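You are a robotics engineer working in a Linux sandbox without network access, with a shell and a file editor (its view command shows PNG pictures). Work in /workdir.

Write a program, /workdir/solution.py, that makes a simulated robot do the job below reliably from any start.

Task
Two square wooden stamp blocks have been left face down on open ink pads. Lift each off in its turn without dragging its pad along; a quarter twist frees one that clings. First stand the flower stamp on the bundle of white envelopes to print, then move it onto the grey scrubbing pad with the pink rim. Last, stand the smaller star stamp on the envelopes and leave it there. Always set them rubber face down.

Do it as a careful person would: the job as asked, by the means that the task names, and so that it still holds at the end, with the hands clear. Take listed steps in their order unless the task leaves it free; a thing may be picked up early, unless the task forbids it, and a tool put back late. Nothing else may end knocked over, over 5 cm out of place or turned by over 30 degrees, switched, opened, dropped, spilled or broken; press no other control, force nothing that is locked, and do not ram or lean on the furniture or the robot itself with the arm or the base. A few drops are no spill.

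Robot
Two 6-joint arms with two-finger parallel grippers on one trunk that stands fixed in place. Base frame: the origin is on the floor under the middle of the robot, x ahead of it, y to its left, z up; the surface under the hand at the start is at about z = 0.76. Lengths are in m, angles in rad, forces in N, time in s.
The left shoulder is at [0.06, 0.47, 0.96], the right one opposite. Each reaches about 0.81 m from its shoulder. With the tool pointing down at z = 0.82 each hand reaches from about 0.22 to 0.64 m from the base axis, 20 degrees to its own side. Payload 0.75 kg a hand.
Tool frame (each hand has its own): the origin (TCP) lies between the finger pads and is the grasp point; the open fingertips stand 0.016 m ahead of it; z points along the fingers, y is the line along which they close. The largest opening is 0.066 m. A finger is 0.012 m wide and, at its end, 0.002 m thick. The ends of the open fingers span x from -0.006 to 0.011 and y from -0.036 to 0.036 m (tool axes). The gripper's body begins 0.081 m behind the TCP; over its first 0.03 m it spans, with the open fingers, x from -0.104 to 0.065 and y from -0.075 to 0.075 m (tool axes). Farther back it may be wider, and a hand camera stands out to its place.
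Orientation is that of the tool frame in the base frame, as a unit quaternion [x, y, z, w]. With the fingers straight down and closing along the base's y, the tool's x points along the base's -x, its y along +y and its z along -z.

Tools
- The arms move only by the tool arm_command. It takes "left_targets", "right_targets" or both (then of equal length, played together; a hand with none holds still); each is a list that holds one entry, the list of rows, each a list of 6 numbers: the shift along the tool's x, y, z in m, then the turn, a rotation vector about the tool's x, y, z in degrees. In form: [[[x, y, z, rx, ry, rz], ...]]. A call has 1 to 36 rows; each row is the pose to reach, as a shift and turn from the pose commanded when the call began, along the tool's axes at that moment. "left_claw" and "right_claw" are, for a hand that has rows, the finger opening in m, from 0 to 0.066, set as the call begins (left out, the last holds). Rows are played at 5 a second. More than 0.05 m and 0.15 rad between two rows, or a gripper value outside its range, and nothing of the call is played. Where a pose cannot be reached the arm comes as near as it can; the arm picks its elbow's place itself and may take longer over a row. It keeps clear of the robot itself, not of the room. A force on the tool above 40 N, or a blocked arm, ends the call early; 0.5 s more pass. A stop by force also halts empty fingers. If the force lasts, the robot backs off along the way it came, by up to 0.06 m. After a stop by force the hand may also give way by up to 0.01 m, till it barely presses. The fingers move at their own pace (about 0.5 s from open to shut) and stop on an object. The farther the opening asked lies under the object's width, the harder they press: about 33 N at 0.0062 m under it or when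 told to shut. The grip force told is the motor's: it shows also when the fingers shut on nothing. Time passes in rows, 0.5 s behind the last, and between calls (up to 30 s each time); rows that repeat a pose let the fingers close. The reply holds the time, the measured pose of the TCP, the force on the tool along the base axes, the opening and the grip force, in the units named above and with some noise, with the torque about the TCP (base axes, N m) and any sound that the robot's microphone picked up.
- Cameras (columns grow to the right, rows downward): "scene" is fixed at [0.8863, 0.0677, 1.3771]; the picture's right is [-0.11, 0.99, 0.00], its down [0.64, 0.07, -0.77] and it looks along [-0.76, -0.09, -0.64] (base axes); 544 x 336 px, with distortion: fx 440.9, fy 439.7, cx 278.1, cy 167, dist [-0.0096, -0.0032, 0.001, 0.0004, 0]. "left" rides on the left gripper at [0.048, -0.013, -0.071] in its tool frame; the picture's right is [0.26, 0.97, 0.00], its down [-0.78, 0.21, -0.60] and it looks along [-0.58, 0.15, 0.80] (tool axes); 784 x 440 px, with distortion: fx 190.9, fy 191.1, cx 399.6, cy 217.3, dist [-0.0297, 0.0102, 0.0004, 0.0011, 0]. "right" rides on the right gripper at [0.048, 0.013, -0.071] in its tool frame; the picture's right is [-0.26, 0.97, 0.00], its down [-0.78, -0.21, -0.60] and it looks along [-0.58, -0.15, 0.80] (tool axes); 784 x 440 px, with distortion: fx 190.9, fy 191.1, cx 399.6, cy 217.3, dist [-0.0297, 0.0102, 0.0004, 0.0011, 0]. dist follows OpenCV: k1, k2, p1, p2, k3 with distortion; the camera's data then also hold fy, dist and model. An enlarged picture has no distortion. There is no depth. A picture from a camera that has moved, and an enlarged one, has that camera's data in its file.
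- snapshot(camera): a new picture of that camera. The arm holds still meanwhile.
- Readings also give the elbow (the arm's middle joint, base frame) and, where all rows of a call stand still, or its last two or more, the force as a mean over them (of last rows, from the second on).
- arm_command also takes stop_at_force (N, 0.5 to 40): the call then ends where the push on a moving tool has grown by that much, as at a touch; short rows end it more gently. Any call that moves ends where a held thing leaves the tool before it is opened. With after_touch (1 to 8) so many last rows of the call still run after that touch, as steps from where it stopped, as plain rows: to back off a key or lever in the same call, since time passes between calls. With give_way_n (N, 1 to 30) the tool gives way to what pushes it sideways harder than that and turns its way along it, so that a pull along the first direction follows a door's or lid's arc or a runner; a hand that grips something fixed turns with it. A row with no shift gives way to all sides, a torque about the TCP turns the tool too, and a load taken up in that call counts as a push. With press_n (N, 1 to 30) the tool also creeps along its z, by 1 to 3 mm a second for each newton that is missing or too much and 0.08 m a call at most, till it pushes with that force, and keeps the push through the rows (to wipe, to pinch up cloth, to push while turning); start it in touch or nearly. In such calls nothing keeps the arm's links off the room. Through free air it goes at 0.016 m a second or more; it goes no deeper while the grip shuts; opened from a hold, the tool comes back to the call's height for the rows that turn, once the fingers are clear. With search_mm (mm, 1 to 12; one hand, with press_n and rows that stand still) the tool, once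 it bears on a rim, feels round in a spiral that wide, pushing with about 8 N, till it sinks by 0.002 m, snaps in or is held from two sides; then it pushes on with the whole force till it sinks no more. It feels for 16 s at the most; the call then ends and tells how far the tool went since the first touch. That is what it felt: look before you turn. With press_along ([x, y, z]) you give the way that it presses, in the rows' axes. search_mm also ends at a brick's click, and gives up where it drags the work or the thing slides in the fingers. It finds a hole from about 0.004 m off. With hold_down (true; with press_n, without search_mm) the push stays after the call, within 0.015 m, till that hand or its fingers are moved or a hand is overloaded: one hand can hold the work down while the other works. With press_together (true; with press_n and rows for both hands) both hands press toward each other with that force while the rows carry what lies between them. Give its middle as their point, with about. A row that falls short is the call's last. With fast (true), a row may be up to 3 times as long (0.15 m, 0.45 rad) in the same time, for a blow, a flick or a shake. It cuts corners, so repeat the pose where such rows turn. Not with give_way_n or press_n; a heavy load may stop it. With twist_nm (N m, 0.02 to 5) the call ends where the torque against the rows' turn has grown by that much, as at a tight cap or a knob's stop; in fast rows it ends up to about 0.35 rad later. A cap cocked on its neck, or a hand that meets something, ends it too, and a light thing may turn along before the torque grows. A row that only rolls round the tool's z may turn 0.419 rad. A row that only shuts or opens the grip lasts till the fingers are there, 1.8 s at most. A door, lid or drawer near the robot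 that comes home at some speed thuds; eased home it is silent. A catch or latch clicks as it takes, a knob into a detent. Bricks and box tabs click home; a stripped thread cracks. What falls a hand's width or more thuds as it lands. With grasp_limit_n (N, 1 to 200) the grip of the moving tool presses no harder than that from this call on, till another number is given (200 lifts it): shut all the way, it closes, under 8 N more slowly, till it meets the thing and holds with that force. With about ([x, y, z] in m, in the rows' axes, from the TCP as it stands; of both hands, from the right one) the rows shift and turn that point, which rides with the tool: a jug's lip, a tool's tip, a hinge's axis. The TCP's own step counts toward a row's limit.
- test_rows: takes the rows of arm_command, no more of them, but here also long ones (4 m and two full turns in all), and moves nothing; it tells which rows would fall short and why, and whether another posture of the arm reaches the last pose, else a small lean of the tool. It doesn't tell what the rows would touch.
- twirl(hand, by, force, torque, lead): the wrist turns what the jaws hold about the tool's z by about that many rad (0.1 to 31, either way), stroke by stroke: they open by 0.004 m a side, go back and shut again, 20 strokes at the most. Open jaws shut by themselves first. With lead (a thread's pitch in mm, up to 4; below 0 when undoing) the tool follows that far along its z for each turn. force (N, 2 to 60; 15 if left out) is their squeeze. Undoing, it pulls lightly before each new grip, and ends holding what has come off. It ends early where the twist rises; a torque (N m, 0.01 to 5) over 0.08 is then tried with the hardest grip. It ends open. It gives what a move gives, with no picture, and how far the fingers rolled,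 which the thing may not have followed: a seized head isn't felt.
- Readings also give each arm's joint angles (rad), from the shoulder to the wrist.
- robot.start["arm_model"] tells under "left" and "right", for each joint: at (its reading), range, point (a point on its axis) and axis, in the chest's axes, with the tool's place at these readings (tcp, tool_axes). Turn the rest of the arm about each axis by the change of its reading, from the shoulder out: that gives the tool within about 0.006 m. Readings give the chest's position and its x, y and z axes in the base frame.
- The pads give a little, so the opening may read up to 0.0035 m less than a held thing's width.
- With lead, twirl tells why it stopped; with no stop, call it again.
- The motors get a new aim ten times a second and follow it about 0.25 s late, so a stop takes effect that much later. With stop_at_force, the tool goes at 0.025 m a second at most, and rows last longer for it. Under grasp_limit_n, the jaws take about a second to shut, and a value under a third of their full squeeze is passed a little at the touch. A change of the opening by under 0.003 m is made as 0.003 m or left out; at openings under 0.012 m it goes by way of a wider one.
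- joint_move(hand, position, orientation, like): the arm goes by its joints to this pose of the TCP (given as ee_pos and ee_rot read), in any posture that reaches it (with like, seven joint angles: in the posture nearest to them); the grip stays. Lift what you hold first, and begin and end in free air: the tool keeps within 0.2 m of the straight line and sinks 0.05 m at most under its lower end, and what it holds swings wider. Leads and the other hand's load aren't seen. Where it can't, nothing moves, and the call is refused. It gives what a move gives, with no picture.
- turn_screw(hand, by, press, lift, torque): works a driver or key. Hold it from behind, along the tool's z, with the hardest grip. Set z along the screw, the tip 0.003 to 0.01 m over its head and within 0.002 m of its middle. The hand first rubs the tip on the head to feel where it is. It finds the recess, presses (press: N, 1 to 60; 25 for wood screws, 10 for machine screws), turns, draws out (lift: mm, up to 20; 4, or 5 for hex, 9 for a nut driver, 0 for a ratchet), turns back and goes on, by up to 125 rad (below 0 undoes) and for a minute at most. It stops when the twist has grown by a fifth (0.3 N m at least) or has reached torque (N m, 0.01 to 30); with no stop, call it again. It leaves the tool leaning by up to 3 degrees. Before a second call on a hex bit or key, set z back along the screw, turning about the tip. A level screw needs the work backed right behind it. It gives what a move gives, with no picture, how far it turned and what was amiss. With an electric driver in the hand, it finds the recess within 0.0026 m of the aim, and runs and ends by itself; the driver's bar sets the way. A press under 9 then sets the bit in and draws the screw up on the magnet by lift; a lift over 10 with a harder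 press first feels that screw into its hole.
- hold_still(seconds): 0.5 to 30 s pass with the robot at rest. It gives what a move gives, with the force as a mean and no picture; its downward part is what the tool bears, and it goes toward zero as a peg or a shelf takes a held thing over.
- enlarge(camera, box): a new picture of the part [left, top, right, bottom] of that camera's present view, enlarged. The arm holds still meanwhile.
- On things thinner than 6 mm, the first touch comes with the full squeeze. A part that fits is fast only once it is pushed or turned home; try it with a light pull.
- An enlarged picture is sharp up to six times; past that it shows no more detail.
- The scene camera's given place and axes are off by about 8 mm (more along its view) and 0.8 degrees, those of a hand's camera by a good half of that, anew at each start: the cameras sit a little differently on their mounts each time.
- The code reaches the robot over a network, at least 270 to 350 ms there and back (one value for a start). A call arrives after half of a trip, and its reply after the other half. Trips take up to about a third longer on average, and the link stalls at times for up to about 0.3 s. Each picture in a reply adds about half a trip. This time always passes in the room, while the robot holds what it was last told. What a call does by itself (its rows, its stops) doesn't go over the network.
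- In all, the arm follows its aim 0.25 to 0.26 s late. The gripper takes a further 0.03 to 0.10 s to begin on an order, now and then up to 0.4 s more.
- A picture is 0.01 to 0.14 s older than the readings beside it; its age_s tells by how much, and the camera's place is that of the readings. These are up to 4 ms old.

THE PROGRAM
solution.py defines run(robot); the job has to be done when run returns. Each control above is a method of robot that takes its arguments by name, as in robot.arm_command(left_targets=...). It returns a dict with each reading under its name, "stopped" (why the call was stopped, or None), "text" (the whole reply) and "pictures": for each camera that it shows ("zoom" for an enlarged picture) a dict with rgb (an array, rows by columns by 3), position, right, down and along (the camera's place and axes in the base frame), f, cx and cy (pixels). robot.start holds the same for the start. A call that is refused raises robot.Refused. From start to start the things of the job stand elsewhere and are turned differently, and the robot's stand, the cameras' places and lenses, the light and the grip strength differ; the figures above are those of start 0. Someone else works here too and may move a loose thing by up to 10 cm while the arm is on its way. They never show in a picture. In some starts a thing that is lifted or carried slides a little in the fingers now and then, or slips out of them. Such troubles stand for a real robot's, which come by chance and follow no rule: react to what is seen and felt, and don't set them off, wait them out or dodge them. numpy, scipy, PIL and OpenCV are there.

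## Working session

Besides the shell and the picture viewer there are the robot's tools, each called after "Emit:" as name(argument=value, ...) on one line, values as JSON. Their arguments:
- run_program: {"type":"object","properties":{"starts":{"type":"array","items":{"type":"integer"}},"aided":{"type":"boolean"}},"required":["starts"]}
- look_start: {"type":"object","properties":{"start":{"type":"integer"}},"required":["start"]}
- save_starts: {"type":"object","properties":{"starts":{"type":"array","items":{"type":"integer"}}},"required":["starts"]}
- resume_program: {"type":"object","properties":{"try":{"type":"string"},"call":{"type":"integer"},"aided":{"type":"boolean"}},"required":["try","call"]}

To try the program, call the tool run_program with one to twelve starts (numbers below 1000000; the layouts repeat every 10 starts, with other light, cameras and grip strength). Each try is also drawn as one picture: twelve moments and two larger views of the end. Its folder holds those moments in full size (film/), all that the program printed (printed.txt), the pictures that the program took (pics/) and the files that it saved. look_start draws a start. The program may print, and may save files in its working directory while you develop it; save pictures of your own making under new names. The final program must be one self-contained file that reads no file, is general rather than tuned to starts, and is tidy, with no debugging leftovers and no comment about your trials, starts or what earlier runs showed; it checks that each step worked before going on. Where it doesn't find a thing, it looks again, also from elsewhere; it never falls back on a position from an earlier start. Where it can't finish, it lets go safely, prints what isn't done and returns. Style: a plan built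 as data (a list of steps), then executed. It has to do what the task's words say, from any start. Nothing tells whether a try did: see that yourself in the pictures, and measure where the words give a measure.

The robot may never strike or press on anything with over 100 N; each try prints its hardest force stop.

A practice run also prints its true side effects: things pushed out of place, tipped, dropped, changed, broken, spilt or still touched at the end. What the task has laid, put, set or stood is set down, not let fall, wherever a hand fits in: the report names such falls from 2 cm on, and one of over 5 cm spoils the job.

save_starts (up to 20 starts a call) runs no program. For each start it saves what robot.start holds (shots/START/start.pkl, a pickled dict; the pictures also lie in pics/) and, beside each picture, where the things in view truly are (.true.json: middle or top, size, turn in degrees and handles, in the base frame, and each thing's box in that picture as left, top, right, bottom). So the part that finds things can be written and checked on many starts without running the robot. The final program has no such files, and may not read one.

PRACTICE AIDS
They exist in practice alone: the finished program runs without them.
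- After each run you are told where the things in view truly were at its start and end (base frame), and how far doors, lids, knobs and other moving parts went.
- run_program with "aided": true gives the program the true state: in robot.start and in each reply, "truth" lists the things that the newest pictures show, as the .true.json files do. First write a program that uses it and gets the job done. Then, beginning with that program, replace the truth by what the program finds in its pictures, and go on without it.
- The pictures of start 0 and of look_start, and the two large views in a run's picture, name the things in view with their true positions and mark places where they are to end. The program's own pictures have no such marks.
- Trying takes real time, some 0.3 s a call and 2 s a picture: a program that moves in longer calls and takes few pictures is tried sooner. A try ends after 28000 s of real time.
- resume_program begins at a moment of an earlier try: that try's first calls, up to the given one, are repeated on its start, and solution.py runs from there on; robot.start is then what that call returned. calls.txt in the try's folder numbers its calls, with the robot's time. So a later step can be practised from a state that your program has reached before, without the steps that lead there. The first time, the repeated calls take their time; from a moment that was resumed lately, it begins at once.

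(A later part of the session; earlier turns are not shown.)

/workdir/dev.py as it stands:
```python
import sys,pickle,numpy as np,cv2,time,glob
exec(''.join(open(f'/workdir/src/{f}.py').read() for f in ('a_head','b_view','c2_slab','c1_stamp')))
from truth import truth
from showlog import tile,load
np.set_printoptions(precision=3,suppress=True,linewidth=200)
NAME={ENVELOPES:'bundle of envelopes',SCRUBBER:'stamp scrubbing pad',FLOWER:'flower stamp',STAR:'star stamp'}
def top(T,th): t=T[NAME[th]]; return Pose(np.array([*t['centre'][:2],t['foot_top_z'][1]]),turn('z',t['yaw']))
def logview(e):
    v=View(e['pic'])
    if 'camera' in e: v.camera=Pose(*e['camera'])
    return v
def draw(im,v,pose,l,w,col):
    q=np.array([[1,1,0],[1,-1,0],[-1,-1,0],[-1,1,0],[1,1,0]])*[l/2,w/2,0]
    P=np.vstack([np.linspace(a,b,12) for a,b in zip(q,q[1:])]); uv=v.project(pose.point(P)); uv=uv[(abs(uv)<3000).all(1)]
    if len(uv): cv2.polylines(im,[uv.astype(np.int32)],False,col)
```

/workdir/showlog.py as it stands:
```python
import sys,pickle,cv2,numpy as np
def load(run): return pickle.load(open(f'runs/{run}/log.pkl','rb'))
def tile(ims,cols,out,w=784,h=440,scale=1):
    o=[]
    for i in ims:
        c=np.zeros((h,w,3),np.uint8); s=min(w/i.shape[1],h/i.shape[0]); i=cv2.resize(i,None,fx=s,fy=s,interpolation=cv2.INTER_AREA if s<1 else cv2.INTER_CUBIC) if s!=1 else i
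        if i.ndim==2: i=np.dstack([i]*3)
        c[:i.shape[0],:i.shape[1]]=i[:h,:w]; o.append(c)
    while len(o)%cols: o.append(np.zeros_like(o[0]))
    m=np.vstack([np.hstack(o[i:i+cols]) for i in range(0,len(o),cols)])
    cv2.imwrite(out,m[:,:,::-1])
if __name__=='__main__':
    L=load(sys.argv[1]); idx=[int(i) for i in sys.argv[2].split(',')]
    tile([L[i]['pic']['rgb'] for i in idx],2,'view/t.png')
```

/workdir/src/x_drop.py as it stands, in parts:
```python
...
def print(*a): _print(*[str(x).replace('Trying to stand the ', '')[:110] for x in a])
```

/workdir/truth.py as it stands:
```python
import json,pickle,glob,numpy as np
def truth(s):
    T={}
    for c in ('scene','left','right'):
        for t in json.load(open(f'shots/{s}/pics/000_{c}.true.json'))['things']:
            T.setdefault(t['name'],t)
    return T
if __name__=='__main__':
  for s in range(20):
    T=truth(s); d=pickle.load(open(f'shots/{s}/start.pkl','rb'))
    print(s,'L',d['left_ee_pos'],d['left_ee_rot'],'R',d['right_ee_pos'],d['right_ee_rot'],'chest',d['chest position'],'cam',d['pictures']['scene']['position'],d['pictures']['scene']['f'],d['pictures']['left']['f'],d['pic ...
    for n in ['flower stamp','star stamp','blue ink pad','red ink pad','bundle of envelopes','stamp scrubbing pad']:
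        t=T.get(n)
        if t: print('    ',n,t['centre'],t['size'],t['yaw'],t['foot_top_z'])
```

Emit:
run_program(starts=[100,101,102,103,104,105,106,107,108,109])

```text
start 100: the program ran to its end; ended at 146 s after 91 calls; force stops 0; side effects: none; picture: runs/021_start100/film.png
truly, at the start (base frame, m): flower stamp middle [0.47, 0.17, 0.787], turned -90.0 degrees; bundle of envelopes middle [0.307, 0.049, 0.767], turned 69.0 degrees; stamp scrubbing pad middle [0.402, -0.149, 0.767], turned 3.0 degrees; star stamp middle [0.48, 0.04, 0.787], turned -90.0 degrees; blue ink pad middle [0.47, 0.17, 0.768], turned -90.0 degrees; red ink pad middle [0.48, 0.04, 0.768], turned -90.0 degrees; blending tool for blue ink middle [0.603, 0.194, 0.773], turned -84.0 degrees; white card with a blue corner middle [0.589, 0.277, 0.761], its own corners [[0.52, 0.331, 0.76], [0.519, 0.223, 0.76], [0.659, 0.222, 0.76], [0.659, 0.33, 0.76]], 100% lying open; blue foam pad middle [0.642, 0.199, 0.779], turned -84.0 degrees; ink roller middle [0.567, -0.17, 0.767], turned -90.0 degrees
truly, at the end (base frame, m): flower stamp middle [0.404, -0.149, 0.786], turned -134.0 degrees; bundle of envelopes middle [0.307, 0.049, 0.767], turned 69.0 degrees; stamp scrubbing pad middle [0.403, -0.148, 0.767], turned 3.0 degrees; star stamp middle [0.312, 0.063, 0.786], turned -61.0 degrees; embosser lever middle [0.568, -0.49, 0.875], turned to -0.0 degrees (shut 0.0, open 33.0); blue ink pad middle [0.47, 0.172, 0.768], turned -90.0 degrees; white card with a blue corner middle [0.589, 0.277, 0.761], its own corners [[0.52, 0.331, 0.76], [0.519, 0.223, 0.76], [0.659, 0.222, 0.76], [0.659, 0.33, 0.76]], 100% lying open; craft heat tool middle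 [0.596, -0.285, 0.785], turned -90.0 degrees; ink roller middle [0.567, -0.17, 0.767], turned -90.0 degrees; heat tool switch middle [0.655, -0.286, 0.815], turned to -12.0 degrees (shut -12.0, open 12.0); seal embosser middle [0.587, -0.49, 0.803], turned -90.0 degrees; embosser die middle [0.61, -0.49, 0.783], slid to -0.0 (shut 0.0, open 0.008); blending tool for blue ink middle [0.603, 0.194, 0.773], turned -84.0 degrees; red ink pad middle [0.478, 0.04, 0.768], turned -90.0 degrees; blue foam pad middle [0.642, 0.199, 0.779], turned -84.0 degrees; rubber roller middle [0.635, -0.17, 0.776], turned to 1.8 degrees (shut 0.0, open 360.0)
truly, parts that move: embosser lever turns from 0 (shut) to 33 (open) degrees: -0 at the start, -0 to -0 on the way, -0 at the end; heat tool switch turns from -12 (shut) to 12 (open) degrees: -12 at the start, -12 to -12 on the way, -12 at the end; rubber roller turns from 0 (shut) to 360 (open) degrees: 1.8 at the start, 1.8 to 1.8 on the way, 1.8 at the end; embosser die slides from 0 (shut) to 8 (open) mm: -0 at the start, -0 to -0 on the way, -0 at the end
Done: both stamps stand where they should.

start 101: the program ran to its end; ended at 145 s after 92 calls; force stops 0; side effects: none; picture: runs/021_start101/film.png
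truly, at the start (base frame, m): flower stamp middle [0.47, 0.17, 0.787], turned -90.0 degrees; bundle of envelopes middle [0.311, 0.123, 0.767], turned 71.0 degrees; stamp scrubbing pad middle [0.328, -0.147, 0.767], turned -142.0 degrees; star stamp middle [0.48, 0.04, 0.787], turned -90.0 degrees; blue ink pad middle [0.47, 0.17, 0.768], turned -90.0 degrees; white card with a blue corner middle [0.589, 0.277, 0.761], its own corners [[0.52, 0.331, 0.76], [0.519, 0.223, 0.76], [0.659, 0.222, 0.76], [0.659, 0.33, 0.76]], 100% lying open; blending tool for blue ink middle [0.603, 0.194, 0.773], turned -84.0 degrees; blue foam pad middle [0.642, 0.199, 0.779], turned -84.0 degrees; red ink pad middle [0.48, 0.04, 0.768], turned -90.0 degrees; ink roller middle [0.567, -0.17, 0.767], turned -90.0 degrees; blue ink pad lid middle [0.684, 0.451, 0.767], turned -64.0 degrees; rubber roller middle [0.635, -0.17, 0.776], turned to 1.8 degrees (shut 0.0, open 360.0); craft heat tool middle [0.596, -0.285, 0.785], turned -90.0 degrees; teal ink pad lid middle [0.8, 0.26, 0.772], turned -87.0 degrees; teal ink pad middle [0.8, 0.26, 0.768], turned -87.0 degrees; heat tool switch middle [0.655, -0.286, 0.815], turned to -12.0 degrees (shut -12.0, open 12.0)
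truly, at the end (base frame, m): flower stamp middle [0.332, -0.145, 0.786], turned -102.0 degrees; bundle of envelopes middle [0.312, 0.121, 0.767], turned 71.0 degrees; stamp scrubbing pad middle [0.329, -0.146, 0.767], turned -142.0 degrees; star stamp middle [0.316, 0.136, 0.786], turned -125.0 degrees; embosser lever middle [0.568, -0.49, 0.875], turned to -0.0 degrees (shut 0.0, open 33.0); blue ink pad middle [0.47, 0.175, 0.768], turned -90.0 degrees; white card with a blue corner middle [0.589, 0.277, 0.761], its own corners [[0.52, 0.331, 0.76], [0.519, 0.223, 0.76], [0.659, 0.222, 0.76], [0.659, 0.33, 0.76]], 100% lying open; craft heat tool middle [0.596, -0.285, 0.785], turned -90.0 degrees; ink roller middle [0.567, -0.17, 0.767], turned -90.0 degrees; heat tool switch middle [0.655, -0.286, 0.815], turned to -12.0 degrees (shut -12.0, open 12.0); blending tool for blue ink middle [0.603, 0.194, 0.773], turned -84.0 degrees; seal embosser middle [0.587, -0.49, 0.803], turned -90.0 degrees; embosser die middle [0.61, -0.49, 0.783], slid to -0.0 (shut 0.0, open 0.008); red ink pad middle [0.481, 0.04, 0.768], turned -90.0 degrees; rubber roller middle [0.635, -0.17, 0.776], turned to 1.8 degrees (shut 0.0, open 360.0)
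truly, parts that move: rubber roller turns from 0 (shut) to 360 (open) degrees: 1.8 at the start, 1.8 to 1.8 on the way, 1.8 at the end; heat tool switch turns from -12 (shut) to 12 (open) degrees: -12 at the start, -12 to -12 on the way, -12 at the end; embosser lever turns from 0 (shut) to 33 (open) degrees: -0 at the start, -0 to -0 on the way, -0 at the end; embosser die slides from 0 (shut) to 8 (open) mm: -0 at the start, -0 to -0 on the way, -0 at the end
Done: both stamps stand where they should.

start 102: the program ran to its end; ended at 148 s after 93 calls; force stops 0; side effects: none; picture: runs/021_start102/film.png
truly, at the start (base frame, m): flower stamp middle [0.47, 0.17, 0.787], turned -90.0 degrees; bundle of envelopes middle [0.292, 0.139, 0.767], turned -94.0 degrees; stamp scrubbing pad middle [0.359, -0.15, 0.767], turned -24.0 degrees; star stamp middle [0.48, 0.04, 0.787], turned -90.0 degrees; blue ink pad middle [0.47, 0.17, 0.768], turned -90.0 degrees; red ink pad middle [0.48, 0.04, 0.768], turned -90.0 degrees; white card with a blue corner middle [0.589, 0.276, 0.761], its own corners [[0.52, 0.331, 0.76], [0.519, 0.223, 0.76], [0.659, 0.222, 0.76], [0.659, 0.33, 0.76]], 100% lying open; ink roller middle [0.567, -0.17, 0.767], turned -90.0 degrees; blending tool for blue ink middle [0.603, 0.194, 0.773], turned -84.0 degrees; blue foam pad middle [0.642, 0.199, 0.779], turned -84.0 degrees; rubber roller middle [0.635, -0.17, 0.776], turned to 1.8 degrees (shut 0.0, open 360.0); craft heat tool middle [0.596, -0.285, 0.785], turned -90.0 degrees; heat tool switch middle [0.655, -0.286, 0.815], turned to -12.0 degrees (shut -12.0, open 12.0)
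truly, at the end (base frame, m): flower stamp middle [0.361, -0.151, 0.786], turned -132.0 degrees; bundle of envelopes middle [0.293, 0.137, 0.767], turned -94.0 degrees; stamp scrubbing pad middle [0.36, -0.149, 0.767], turned -24.0 degrees; star stamp middle [0.294, 0.15, 0.786], turned -138.0 degrees; embosser lever middle [0.567, -0.49, 0.875], turned to -0.0 degrees (shut 0.0, open 33.0); blue ink pad middle [0.469, 0.17, 0.768], turned -90.0 degrees; craft heat tool middle [0.596, -0.285, 0.785], turned -90.0 degrees; white card with a blue corner middle [0.589, 0.276, 0.761], its own corners [[0.52, 0.331, 0.76], [0.519, 0.223, 0.76], [0.659, 0.222, 0.76], [0.659, 0.33, 0.76]], 100% lying open; ink roller middle [0.567, -0.17, 0.767], turned -90.0 degrees; heat tool switch middle [0.655, -0.286, 0.815], turned to -12.0 degrees (shut -12.0, open 12.0); seal embosser middle [0.587, -0.49, 0.803], turned -90.0 degrees; embosser die middle [0.61, -0.49, 0.783], slid to -0.0 (shut 0.0, open 0.008); red ink pad middle [0.48, 0.039, 0.768], turned -90.0 degrees; rubber roller middle [0.635, -0.17, 0.776], turned to 1.8 degrees (shut 0.0, open 360.0)
truly, parts that move: rubber roller turns from 0 (shut) to 360 (open) degrees: 1.8 at the start, 1.8 to 1.8 on the way, 1.8 at the end; heat tool switch turns from -12 (shut) to 12 (open) degrees: -12 at the start, -12 to -12 on the way, -12 at the end; embosser lever turns from 0 (shut) to 33 (open) degrees: -0 at the start, -0 to -0 on the way, -0 at the end; embosser die slides from 0 (shut) to 8 (open) mm: -0 at the start, -0 to -0 on the way, -0 at the end
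Done: both stamps stand where they should.

start 103: the program ran to its end; ended at 150 s after 99 calls; force stops 0; side effects: none; picture: runs/021_start103/film.png
truly, at the start (base frame, m): flower stamp middle [0.47, 0.07, 0.787], turned -90.0 degrees; bundle of envelopes middle [0.281, 0.014, 0.767], turned -106.0 degrees; stamp scrubbing pad middle [0.362, -0.19, 0.767], turned -160.0 degrees; star stamp middle [0.48, -0.06, 0.787], turned -90.0 degrees; red ink pad middle [0.48, -0.06, 0.768], turned -90.0 degrees; ink roller middle [0.567, -0.27, 0.767], turned -90.0 degrees; blue ink pad middle [0.47, 0.07, 0.768], turned -90.0 degrees; rubber roller middle [0.635, -0.27, 0.776], turned to 1.8 degrees (shut 0.0, open 360.0); craft heat tool middle [0.596, -0.385, 0.785], turned -90.0 degrees; heat tool switch middle [0.655, -0.386, 0.815], turned to -12.0 degrees (shut -12.0, open 12.0); white card with a blue corner middle [0.589, 0.176, 0.761], its own corners [[0.52, 0.231, 0.76], [0.519, 0.123, 0.76], [0.659, 0.122, 0.76], [0.659, 0.23, 0.76]], 100% lying open; blending tool for blue ink middle [0.603, 0.094, 0.773], turned -84.0 degrees
truly, at the end (base frame, m): flower stamp middle [0.362, -0.193, 0.786], turned -48.0 degrees; bundle of envelopes middle [0.282, 0.015, 0.767], turned -106.0 degrees; stamp scrubbing pad middle [0.362, -0.19, 0.767], turned -160.0 degrees; star stamp middle [0.289, 0.033, 0.786], turned -115.0 degrees; ink roller middle [0.567, -0.27, 0.767], turned -90.0 degrees; craft heat tool middle [0.596, -0.385, 0.785], turned -90.0 degrees; heat tool switch middle [0.655, -0.386, 0.815], turned to -12.0 degrees (shut -12.0, open 12.0); blue ink pad middle [0.472, 0.07, 0.768], turned -90.0 degrees;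 red ink pad middle [0.478, -0.061, 0.768], turned -90.0 degrees; rubber roller middle [0.635, -0.27, 0.776], turned to 1.8 degrees (shut 0.0, open 360.0); white card with a blue corner middle [0.589, 0.176, 0.761], its own corners [[0.52, 0.231, 0.76], [0.519, 0.123, 0.76], [0.659, 0.122, 0.76], [0.659, 0.23, 0.76]], 100% lying open; blank white card middle [0.575, 0.525, 0.761], its own corners [[0.503, 0.575, 0.76], [0.508, 0.467, 0.76], [0.648, 0.475, 0.76], [0.642, 0.582, 0.76]], 100% lying open
truly, parts that move: rubber roller turns from 0 (shut) to 360 (open) degrees: 1.8 at the start, 1.8 to 1.8 on the way, 1.8 at the end; heat tool switch turns from -12 (shut) to 12 (open) degrees: -12 at the start, -12 to -12 on the way, -12 at the end; embosser lever turns from 0 (shut) to 33 (open) degrees: -0 at the start, -0 to -0 on the way, -0 at the end
Trying to stand the flower stamp on the scrubbing pad: the flower stamp is no longer where the hand aimed.
Done: both stamps stand where they should.

start 104: the program ran to its end; ended at 148 s after 91 calls; force stops 0; side effects: none; picture: runs/021_start104/film.png
truly, at the start (base frame, m): flower stamp middle [0.47, 0.17, 0.787], turned -90.0 degrees; bundle of envelopes middle [0.29, 0.095, 0.767], turned -84.0 degrees; stamp scrubbing pad middle [0.401, -0.155, 0.767], turned 147.0 degrees; star stamp middle [0.48, 0.04, 0.787], turned -90.0 degrees; blue ink pad middle [0.47, 0.17, 0.768], turned -90.0 degrees; red ink pad middle [0.48, 0.04, 0.768], turned -90.0 degrees; ink roller middle [0.567, -0.17, 0.767], turned -90.0 degrees; white card with a blue corner middle [0.589, 0.277, 0.761], its own corners [[0.52, 0.331, 0.76], [0.519, 0.223, 0.76], [0.659, 0.222, 0.76], [0.659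, 0.33, 0.76]], 100% lying open; blending tool for blue ink middle [0.603, 0.194, 0.773], turned -84.0 degrees; blue foam pad middle [0.642, 0.199, 0.779], turned -84.0 degrees; rubber roller middle [0.635, -0.17, 0.776], turned to 1.8 degrees (shut 0.0, open 360.0); craft heat tool middle [0.596, -0.285, 0.785], turned -90.0 degrees; heat tool switch middle [0.655, -0.286, 0.815], turned to -12.0 degrees (shut -12.0, open 12.0)
truly, at the end (base frame, m): flower stamp middle [0.399, -0.154, 0.786], turned -132.0 degrees; bundle of envelopes middle [0.291, 0.094, 0.767], turned -84.0 degrees; stamp scrubbing pad middle [0.402, -0.154, 0.767], turned 147.0 degrees; star stamp middle [0.292, 0.109, 0.786], turned -63.0 degrees; embosser lever middle [0.568, -0.49, 0.875], turned to -0.0 degrees (shut 0.0, open 33.0); blue ink pad middle [0.47, 0.171, 0.768], turned -90.0 degrees; white card with a blue corner middle [0.589, 0.277, 0.761], its own corners [[0.52, 0.331, 0.76], [0.519, 0.223, 0.76], [0.659, 0.222, 0.76], [0.659, 0.33, 0.76]], 100% lying open; craft heat tool middle [0.596, -0.285, 0.785], turned -90.0 degrees; ink roller middle [0.567, -0.17, 0.767], turned -90.0 degrees; heat tool switch middle [0.655, -0.286, 0.815], turned to -12.0 degrees (shut -12.0, open 12.0); seal embosser middle [0.587, -0.49, 0.803], turned -90.0 degrees; blending tool for blue ink middle [0.603, 0.194, 0.773], turned -84.0 degrees; embosser die middle [0.61, -0.49, 0.783], slid to -0.0 (shut 0.0, open 0.008); red ink pad middle [0.481, 0.04, 0.768], turned -90.0 degrees; blue foam pad middle [0.642, 0.199, 0.779], turned -84.0 degrees; rubber roller middle [0.635, -0.17, 0.776], turned to 1.8 degrees (shut 0.0, open 360.0)
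truly, parts that move: rubber roller turns from 0 (shut) to 360 (open) degrees: 1.8 at the start, 1.8 to 1.8 on the way, 1.8 at the end; heat tool switch turns from -12 (shut) to 12 (open) degrees: -12 at the start, -12 to -12 on the way, -12 at the end; embosser lever turns from 0 (shut) to 33 (open) degrees: -0 at the start, -0 to -0 on the way, -0 at the end; embosser die slides from 0 (shut) to 8 (open) mm: -0 at the start, -0 to -0 on the way, -0 at the end
Done: both stamps stand where they should.

start 105: the program ran to its end; ended at 150 s after 95 calls; force stops 0; side effects: none; picture: runs/021_start105/film.png
truly, at the start (base frame, m): flower stamp middle [0.47, 0.17, 0.787], turned -90.0 degrees; bundle of envelopes middle [0.336, 0.165, 0.767], turned -98.0 degrees; stamp scrubbing pad middle [0.402, -0.107, 0.767], turned -128.0 degrees; star stamp middle [0.48, 0.04, 0.787], turned -90.0 degrees; blue ink pad middle [0.47, 0.17, 0.768], turned -90.0 degrees; red ink pad middle [0.48, 0.04, 0.768], turned -90.0 degrees; white card with a blue corner middle [0.589, 0.277, 0.761], its own corners [[0.52, 0.331, 0.76], [0.519, 0.223, 0.76], [0.659, 0.222, 0.76], [0.659, 0.33, 0.76]], 100% lying open; blending tool for blue ink middle [0.603, 0.194, 0.773], turned -84.0 degrees; blue foam pad middle [0.642, 0.199, 0.779], turned -84.0 degrees; ink roller middle [0.567, -0.17, 0.767], turned -90.0 degrees
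truly, at the end (base frame, m): flower stamp middle [0.403, -0.107, 0.786], turned -116.0 degrees; bundle of envelopes middle [0.337, 0.164, 0.767], turned -98.0 degrees; stamp scrubbing pad middle [0.403, -0.107, 0.767], turned -128.0 degrees; star stamp middle [0.335, 0.175, 0.786], turned -131.0 degrees; embosser lever middle [0.568, -0.49, 0.875], turned to -0.0 degrees (shut 0.0, open 33.0); blue ink pad middle [0.47, 0.171, 0.768], turned -90.0 degrees; white card with a blue corner middle [0.589, 0.277, 0.761], its own corners [[0.52, 0.331, 0.76], [0.519, 0.223, 0.76], [0.659, 0.222, 0.76], [0.659, 0.33, 0.76]], 100% lying open; craft heat tool middle [0.596, -0.285, 0.785], turned -90.0 degrees; ink roller middle [0.567, -0.17, 0.767], turned -90.0 degrees; heat tool switch middle [0.655, -0.286, 0.815], turned to -12.0 degrees (shut -12.0, open 12.0); blending tool for blue ink middle [0.603, 0.194, 0.773], turned -84.0 degrees; seal embosser middle [0.587, -0.49, 0.803], turned -90.0 degrees; embosser die middle [0.61, -0.49, 0.783], slid to -0.0 (shut 0.0, open 0.008); red ink pad middle [0.48, 0.039, 0.768], turned -90.0 degrees; blue foam pad middle [0.642, 0.199, 0.779], turned -84.0 degrees; rubber roller middle [0.635, -0.17, 0.776], turned to 1.8 degrees (shut 0.0, open 360.0)
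truly, parts that move: embosser lever turns from 0 (shut) to 33 (open) degrees: -0 at the start, -0 to -0 on the way, -0 at the end; heat tool switch turns from -12 (shut) to 12 (open) degrees: -12 at the start, -12 to -12 on the way, -12 at the end; rubber roller turns from 0 (shut) to 360 (open) degrees: 1.8 at the start, 1.8 to 1.8 on the way, 1.8 at the end; embosser die slides from 0 (shut) to 8 (open) mm: -0 at the start, -0 to -0 on the way, -0 at the end
Done: both stamps stand where they should.

start 106: the program ran to its end; ended at 152 s after 94 calls; force stops 0; side effects: none; picture: runs/021_start106/film.png
truly, at the start (base frame, m): flower stamp middle [0.47, 0.17, 0.787], turned -90.0 degrees; bundle of envelopes middle [0.31, 0.113, 0.767], turned -79.0 degrees; stamp scrubbing pad middle [0.386, -0.189, 0.767], turned 34.0 degrees; star stamp middle [0.48, 0.04, 0.787], turned -90.0 degrees; blue ink pad middle [0.47, 0.17, 0.768], turned -90.0 degrees; red ink pad middle [0.48, 0.04, 0.768], turned -90.0 degrees; ink roller middle [0.567, -0.17, 0.767], turned -90.0 degrees; blending tool for blue ink middle [0.603, 0.194, 0.773], turned -84.0 degrees; white card with a blue corner middle [0.589, 0.276, 0.761], its own corners [[0.52, 0.331, 0.76], [0.519, 0.223, 0.76], [0.659, 0.222, 0.76], [0.659, 0.33, 0.76]], 100% lying open; blue foam pad middle [0.642, 0.199, 0.779], turned -84.0 degrees
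truly, at the end (base frame, m): flower stamp middle [0.385, -0.189, 0.786], turned -137.0 degrees; bundle of envelopes middle [0.31, 0.112, 0.767], turned -79.0 degrees; stamp scrubbing pad middle [0.387, -0.188, 0.767], turned 34.0 degrees; star stamp middle [0.307, 0.12, 0.786], turned -141.0 degrees; blue ink pad middle [0.47, 0.171, 0.768], turned -90.0 degrees; embosser lever middle [0.567, -0.49, 0.875], turned to -0.0 degrees (shut 0.0, open 33.0); white card with a blue corner middle [0.589, 0.276, 0.761], its own corners [[0.52, 0.331, 0.76], [0.519, 0.223, 0.76], [0.659, 0.222, 0.76], [0.659, 0.33, 0.76]], 100% lying open; craft heat tool middle [0.596, -0.285, 0.785], turned -90.0 degrees; ink roller middle [0.567, -0.17, 0.767], turned -90.0 degrees; heat tool switch middle [0.655, -0.286, 0.815], turned to -12.0 degrees (shut -12.0, open 12.0); blending tool for blue ink middle [0.603, 0.194, 0.773], turned -84.0 degrees; red ink pad middle [0.48, 0.044, 0.768], turned -90.0 degrees; seal embosser middle [0.587, -0.49, 0.803], turned -90.0 degrees; embosser die middle [0.61, -0.49, 0.783], slid to -0.0 (shut 0.0, open 0.008); blue foam pad middle [0.642, 0.199, 0.779], turned -84.0 degrees; rubber roller middle [0.635, -0.17, 0.776], turned to 1.8 degrees (shut 0.0, open 360.0)
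truly, parts that move: embosser lever turns from 0 (shut) to 33 (open) degrees: -0 at the start, -0 to -0 on the way, -0 at the end; heat tool switch turns from -12 (shut) to 12 (open) degrees: -12 at the start, -12 to -12 on the way, -12 at the end; rubber roller turns from 0 (shut) to 360 (open) degrees: 1.8 at the start, 1.8 to 1.8 on the way, 1.8 at the end; embosser die slides from 0 (shut) to 8 (open) mm: -0 at the start, -0 to -0 on the way, -0 at the end
Done: both stamps stand where they should.

start 107: the program ran to its end; ended at 136 s after 89 calls; force stops 0; side effects: none; picture: runs/021_start107/film.png
truly, at the start (base frame, m): flower stamp middle [0.47, 0.17, 0.787], turned -90.0 degrees; bundle of envelopes middle [0.345, 0.175, 0.767], turned -84.0 degrees; stamp scrubbing pad middle [0.384, -0.184, 0.767], turned 107.0 degrees; star stamp middle [0.48, 0.04, 0.787], turned -90.0 degrees; blue ink pad middle [0.47, 0.17, 0.768], turned -90.0 degrees; red ink pad middle [0.48, 0.04, 0.768], turned -90.0 degrees; ink roller middle [0.567, -0.17, 0.767], turned -90.0 degrees; white card with a blue corner middle [0.589, 0.276, 0.761], its own corners [[0.52, 0.331, 0.76], [0.519, 0.223, 0.76], [0.659, 0.222, 0.76], [0.659, 0.33, 0.76]], 100% lying open; blending tool for blue ink middle [0.603, 0.194, 0.773], turned -84.0 degrees; blue foam pad middle [0.642, 0.199, 0.779], turned -84.0 degrees; rubber roller middle [0.635, -0.17, 0.776], turned to 1.8 degrees (shut 0.0, open 360.0); craft heat tool middle [0.596, -0.285, 0.785], turned -90.0 degrees; heat tool switch middle [0.655, -0.286, 0.815], turned to -12.0 degrees (shut -12.0, open 12.0)
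truly, at the end (base frame, m): flower stamp middle [0.384, -0.183, 0.786], turned -110.0 degrees; bundle of envelopes middle [0.345, 0.174, 0.767], turned -85.0 degrees; stamp scrubbing pad middle [0.385, -0.183, 0.767], turned 107.0 degrees; star stamp middle [0.343, 0.186, 0.786], turned -43.0 degrees; embosser lever middle [0.567, -0.49, 0.875], turned to -0.0 degrees (shut 0.0, open 33.0); blue ink pad middle [0.47, 0.171, 0.768], turned -90.0 degrees; craft heat tool middle [0.596, -0.285, 0.785], turned -90.0 degrees; white card with a blue corner middle [0.589, 0.276, 0.761], its own corners [[0.52, 0.331, 0.76], [0.519, 0.223, 0.76], [0.659, 0.222, 0.76], [0.659, 0.33, 0.76]], 100% lying open; ink roller middle [0.567, -0.17, 0.767], turned -90.0 degrees; heat tool switch middle [0.655, -0.286, 0.815], turned to -12.0 degrees (shut -12.0, open 12.0); seal embosser middle [0.587, -0.49, 0.803], turned -90.0 degrees; embosser die middle [0.61, -0.49, 0.783], slid to -0.0 (shut 0.0, open 0.008); blending tool for blue ink middle [0.603, 0.194, 0.773], turned -84.0 degrees; red ink pad middle [0.478, 0.04, 0.768], turned -90.0 degrees; blue foam pad middle [0.642, 0.199, 0.779], turned -84.0 degrees; rubber roller middle [0.635, -0.17, 0.776], turned to 1.8 degrees (shut 0.0, open 360.0)
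truly, parts that move: rubber roller turns from 0 (shut) to 360 (open) degrees: 1.8 at the start, 1.8 to 1.8 on the way, 1.8 at the end; heat tool switch turns from -12 (shut) to 12 (open) degrees: -12 at the start, -12 to -12 on the way, -12 at the end; embosser lever turns from 0 (shut) to 33 (open) degrees: -0 at the start, -0 to -0 on the way, -0 at the end; embosser die slides from 0 (shut) to 8 (open) mm: -0 at the start, -0 to -0 on the way, -0 at the end
Done: both stamps stand where they should.

start 108: the program ran to its end; ended at 208 s after 120 calls; force stops 0; side effects: none; picture: runs/021_start108/film.png
truly, at the start (base frame, m): flower stamp middle [0.47, 0.17, 0.787], turned -90.0 degrees; bundle of envelopes middle [0.317, 0.179, 0.767], turned 118.0 degrees; stamp scrubbing pad middle [0.384, -0.178, 0.767], turned 83.0 degrees; star stamp middle [0.48, 0.04, 0.787], turned -90.0 degrees; blue ink pad middle [0.47, 0.17, 0.768], turned -90.0 degrees; red ink pad middle [0.48, 0.04, 0.768], turned -90.0 degrees; ink roller middle [0.567, -0.17, 0.767], turned -90.0 degrees; white card with a blue corner middle [0.589, 0.276, 0.761], its own corners [[0.52, 0.331, 0.76], [0.519, 0.223, 0.76], [0.659, 0.222, 0.76], [0.659, 0.33, 0.76]], 100% lying open; blending tool for blue ink middle [0.603, 0.194, 0.773], turned -84.0 degrees; rubber roller middle [0.635, -0.17, 0.776], turned to 1.8 degrees (shut 0.0, open 360.0); craft heat tool middle [0.596, -0.285, 0.785], turned -90.0 degrees; blue foam pad middle [0.642, 0.199, 0.779], turned -84.0 degrees; heat tool switch middle [0.655, -0.286, 0.815], turned to -12.0 degrees (shut -12.0, open 12.0)
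truly, at the end (base frame, m): flower stamp middle [0.382, -0.175, 0.786], turned -172.0 degrees; bundle of envelopes middle [0.318, 0.179, 0.767], turned 118.0 degrees; stamp scrubbing pad middle [0.385, -0.177, 0.767], turned 83.0 degrees; star stamp middle [0.308, 0.198, 0.786], turned -135.0 degrees; embosser lever middle [0.567, -0.49, 0.875], turned to -0.0 degrees (shut 0.0, open 33.0); blue ink pad middle [0.47, 0.172, 0.768], turned -90.0 degrees; white card with a blue corner middle [0.589, 0.276, 0.761], its own corners [[0.52, 0.331, 0.76], [0.519, 0.223, 0.76], [0.659, 0.222, 0.76], [0.659, 0.33, 0.76]], 100% lying open; craft heat tool middle [0.596, -0.285, 0.785], turned -90.0 degrees; ink roller middle [0.567, -0.17, 0.767], turned -90.0 degrees; heat tool switch middle [0.655, -0.286, 0.815], turned to -12.0 degrees (shut -12.0, open 12.0); blending tool for blue ink middle [0.603, 0.194, 0.773], turned -84.0 degrees; seal embosser middle [0.587, -0.49, 0.803], turned -90.0 degrees; embosser die middle [0.61, -0.49, 0.783], slid to -0.0 (shut 0.0, open 0.008); red ink pad middle [0.48, 0.042, 0.768], turned -90.0 degrees; blue foam pad middle [0.642, 0.199, 0.779], turned -84.0 degrees; rubber roller middle [0.635, -0.17, 0.776], turned to 1.8 degrees (shut 0.0, open 360.0)
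truly, parts that move: rubber roller turns from 0 (shut) to 360 (open) degrees: 1.8 at the start, 1.8 to 1.8 on the way, 1.8 at the end; heat tool switch turns from -12 (shut) to 12 (open) degrees: -12 at the start, -12 to -12 on the way, -12 at the end; embosser lever turns from 0 (shut) to 33 (open) degrees: -0 at the start, -0 to -0 on the way, -0 at the end; embosser die slides from 0 (shut) to 8 (open) mm: -0 at the start, -0 to -0 on the way, -0 at the end
Trying to stand the flower stamp on the scrubbing pad: the flower stamp is no longer where the hand aimed.
Done: both stamps stand where they should.

start 109: the program ran to its end; ended at 184 s after 101 calls; force stops 0; side effects: none; picture: runs/021_start109/film.png
truly, at the start (base frame, m): flower stamp middle [0.47, 0.07, 0.787], turned -90.0 degrees; bundle of envelopes middle [0.35, 0.096, 0.767], turned 88.0 degrees; stamp scrubbing pad middle [0.302, -0.192, 0.767], turned -51.0 degrees; star stamp middle [0.48, -0.06, 0.787], turned -90.0 degrees; blue ink pad middle [0.47, 0.07, 0.768], turned -90.0 degrees; white card with a blue corner middle [0.589, 0.176, 0.761], its own corners [[0.52, 0.231, 0.76], [0.519, 0.123, 0.76], [0.659, 0.122, 0.76], [0.659, 0.23, 0.76]], 100% lying open; red ink pad middle [0.48, -0.06, 0.768], turned -90.0 degrees; blending tool for blue ink middle [0.603, 0.094, 0.773], turned -84.0 degrees; blue foam pad middle [0.642, 0.099, 0.779], turned -84.0 degrees; ink roller middle [0.567, -0.27, 0.767], turned -90.0 degrees; blue ink pad lid middle [0.684, 0.351, 0.767], turned -64.0 degrees; rubber roller middle [0.635, -0.27, 0.776], turned to 1.8 degrees (shut 0.0, open 360.0)
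truly, at the end (base frame, m): flower stamp middle [0.302, -0.191, 0.786], turned -24.0 degrees; bundle of envelopes middle [0.351, 0.097, 0.767], turned 88.0 degrees; stamp scrubbing pad middle [0.303, -0.191, 0.767], turned -51.0 degrees; star stamp middle [0.353, 0.108, 0.786], turned -115.0 degrees; ink roller middle [0.567, -0.27, 0.767], turned -90.0 degrees; craft heat tool middle [0.596, -0.385, 0.785], turned -90.0 degrees; embosser lever middle [0.567, -0.59, 0.875], turned to -0.0 degrees (shut 0.0, open 33.0); blue ink pad middle [0.467, 0.071, 0.768], turned -90.0 degrees; heat tool switch middle [0.655, -0.386, 0.815], turned to -12.0 degrees (shut -12.0, open 12.0); red ink pad middle [0.475, -0.061, 0.768], turned -90.0 degrees; rubber roller middle [0.635, -0.27, 0.776], turned to 1.8 degrees (shut 0.0, open 360.0); white card with a blue corner middle [0.589, 0.176, 0.761], its own corners [[0.52, 0.231, 0.76], [0.519, 0.123, 0.76], [0.659, 0.122, 0.76], [0.659, 0.23, 0.76]], 100% lying open; blank white card middle [0.575, 0.525, 0.761], its own corners [[0.503, 0.575, 0.76], [0.508, 0.467, 0.76], [0.648, 0.475, 0.76], [0.642, 0.582, 0.76]], 100% lying open; blue ink pad lid middle [0.684, 0.351, 0.767], turned -64.0 degrees
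truly, parts that move: rubber roller turns from 0 (shut) to 360 (open) degrees: 1.8 at the start, 1.8 to 1.8 on the way, 1.8 at the end; embosser lever turns from 0 (shut) to 33 (open) degrees: -0 at the start, -0 to -0 on the way, -0 at the end; heat tool switch turns from -12 (shut) to 12 (open) degrees: -12 at the start, -12 to -12 on the way, -12 at the end
Done: both stamps stand where they should.
```

View /workdir/runs/021_start108/film.png

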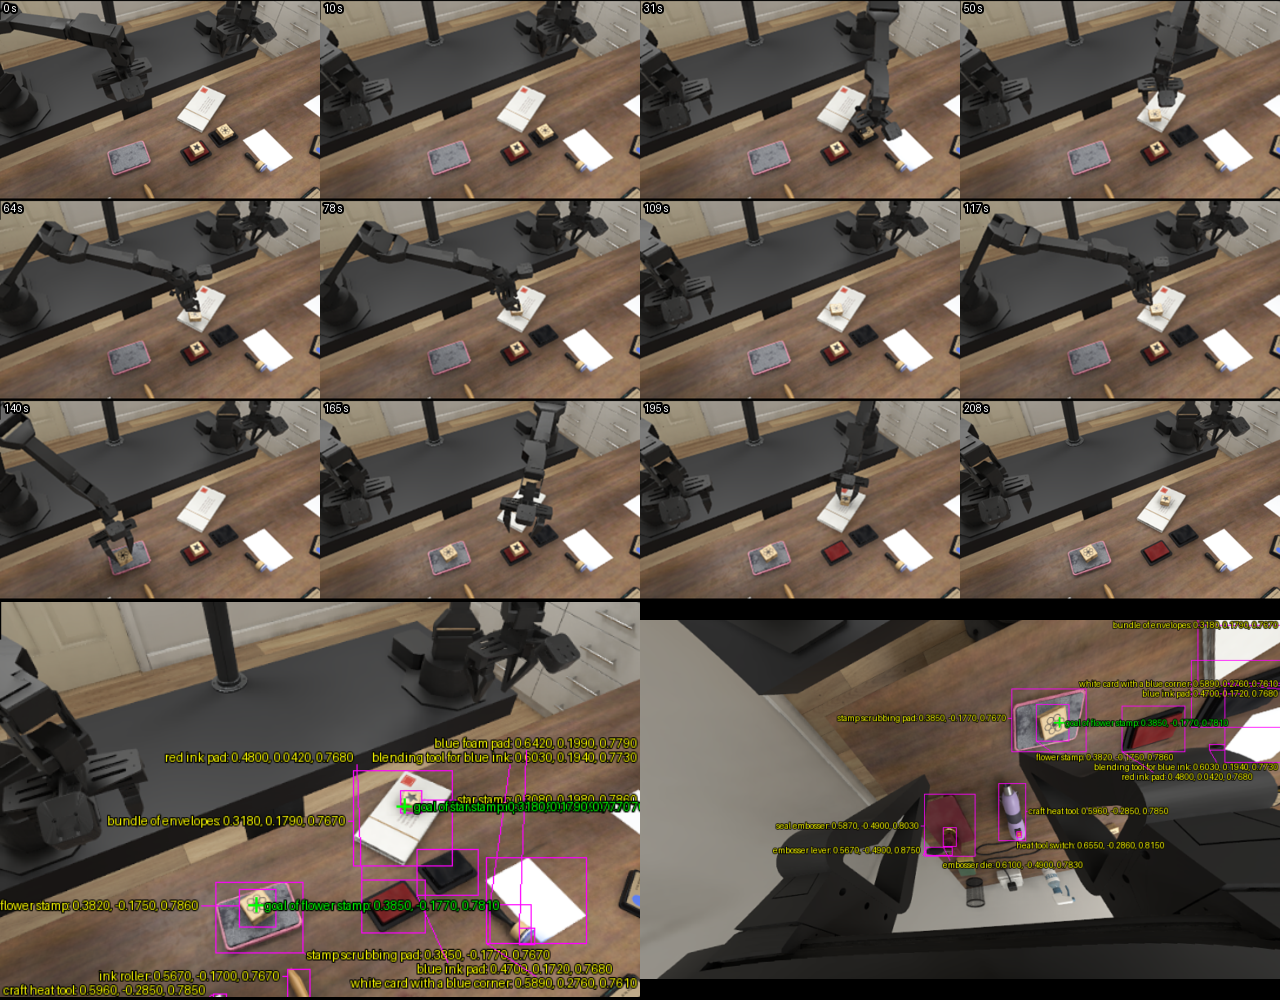

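```bash
cd /workdir && ls runs/021_start108 runs/021_start108/film; ls runs/021_start108/pics | grep png | tr '\n' ' '; echo; awk '{printf "%s:%s:%s ", $1,$2,substr($4,1,3)}' runs/021_start108/calls.txt
```

```text
runs/021_start108:
calls.txt
film
film.png
pics
printed.txt
solution.py

runs/021_start108/film:
00_0s.png
01_10s.png
02_31s.png
03_50s.png
04_64s.png
05_78s.png
06_109s.png
07_117s.png
08_140s.png
09_165s.png
10_195s.png
11_208s.png
000_left.png 000_right.png 000_scene.png 001_scene.png 002_zoom.png 003_zoom.png 004_zoom.png 005_scene.png 006_zoom.png 012_left.png 015_left.png 017_left.png 021_left.png 023_left.png 026_left.png 028_left.png 032_left.png 041_left.png 042_scene.png 043_zoom.png 045_right.png 048_right.png 056_right.png 058_scene.png 059_zoom.png 060_zoom.png 061_zoom.png 062_zoom.png 063_zoom.png 064_zoom.png 066_zoom.png 068_zoom.png 070_zoom.png 074_scene.png 075_zoom.png 076_scene.png 078_right.png 084_right.png 087_right.png 090_right.png 093_right.png 097_right.png 099_right.png 107_right.png 108_scene.png 109_zoom.png 112_left.png 116_left.png 120_left.png 122_left.png 124_left.png 128_left.png 131_left.png 139_left.png 141_scene.png 142_zoom.png 143_scene.png 144_zoom.png 
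1:0.2:sna 2:0.8:enl 3:1.6:enl 4:2.7:enl 5:4.4:sna 6:4.9:enl 7:7.7:joi 8:10.2:arm 9:11.3:joi 10:13.1:arm 11:13.4:sna 12:16.7:arm 13:17.1:sna 14:19.9:arm 15:20.2:sna 16:24.1:arm 17:26.0:arm 18:26.3:sna 19:28.4:arm 20:28.7:sna 21:31.0:arm 22:31.3:sna 23:33.4:arm 24:33.7:sna 25:35.6:arm 26:38.3:arm 27:38.6:sna 28:41.3:arm 29:43.0:arm 30:44.5:arm 31:45.5:arm 32:47.4:arm 33:49.6:arm 34:50.0:sna 35:51.5:sna 36:52.1:enl 37:56.4:arm 38:56.7:sna 39:61.2:arm 40:61.5:sna 41:64.3:arm 42:66.0:arm 43:67.2:arm 44:68.5:arm 45:69.8:arm 46:70.2:sna 47:72.2:arm 48:72.6:sna 49:73.1:enl 50:74.3:enl 51:75.0:enl 52:75.9:enl 53:77.1:enl 54:78.2:enl 55:85.2:enl 56:92.0:enl 57:97.3:enl 58:108.6:arm 59:109.0:sna 60:109.5:enl 61:110.5:sna 62:116.2:arm 63:116.6:sna 64:119.7:arm 65:121.5:arm 66:122.8:arm 67:123.2:sna 68:125.3:arm 69:126.7:arm 70:127.0:sna 71:129.3:arm 72:129.6:sna 73:131.5:arm 74:132.9:arm 75:133.3:sna 76:135.2:arm 77:140.0:arm 78:140.4:sna 79:143.0:arm 80:143.3:sna 81:146.1:arm 82:148.2:arm 83:149.8:arm 84:151.1:arm 85:152.9:arm 86:155.0:arm 87:155.4:sna 88:156.8:sna 89:157.3:enl 90:161.5:arm 91:164.9:arm 92:165.3:sna 93:169.1:arm 94:170.8:arm 95:171.3:sna 96:173.4:arm 97:174.7:arm 98:175.1:sna 99:177.3:arm 100:177.7:sna 101:179.6:arm 102:180.0:sna 103:181.8:arm 104:185.2:arm 105:185.6:sna 106:187.8:arm 107:189.1:arm 108:189.5:sna 109:192.2:arm 110:194.0:arm 111:195.5:arm 112:196.6:arm 113:198.5:arm 114:200.6:arm 115:200.9:sna 116:204.7:arm 117:205.0:sna 118:205.5:enl 119:206.8:sna 120:207.3:enl 
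```

```bash
cd /workdir && ls runs/021_start103/pics | grep png | sed -n 15,30p | tr '\n' ' '; python3 - <<'E'
from dev import *
import glob
def rd(p): return cv2.imread(p)[:,:,::-1]
a=[f'runs/021_start108/pics/{n}.png' for n in ('045_right','048_right','056_right')]
b=[p for p in sorted(glob.glob('runs/021_start103/pics/*_right.png')) if '000' not in p][:6]
print(b)
tile([rd(p) for p in a+b],3,'/workdir/view/t.png',520,292)
E
```

```text
027_left.png 031_left.png 033_left.png 041_left.png 042_scene.png 043_zoom.png 046_right.png 048_right.png 051_right.png 055_right.png 057_scene.png 058_zoom.png 060_right.png 064_right.png 066_right.png 069_right.png ['runs/021_start103/pics/046_right.png', 'runs/021_start103/pics/048_right.png', 'runs/021_start103/pics/051_right.png', 'runs/021_start103/pics/055_right.png', 'runs/021_start103/pics/060_right.png', 'runs/021_start103/pics/064_right.png']
```

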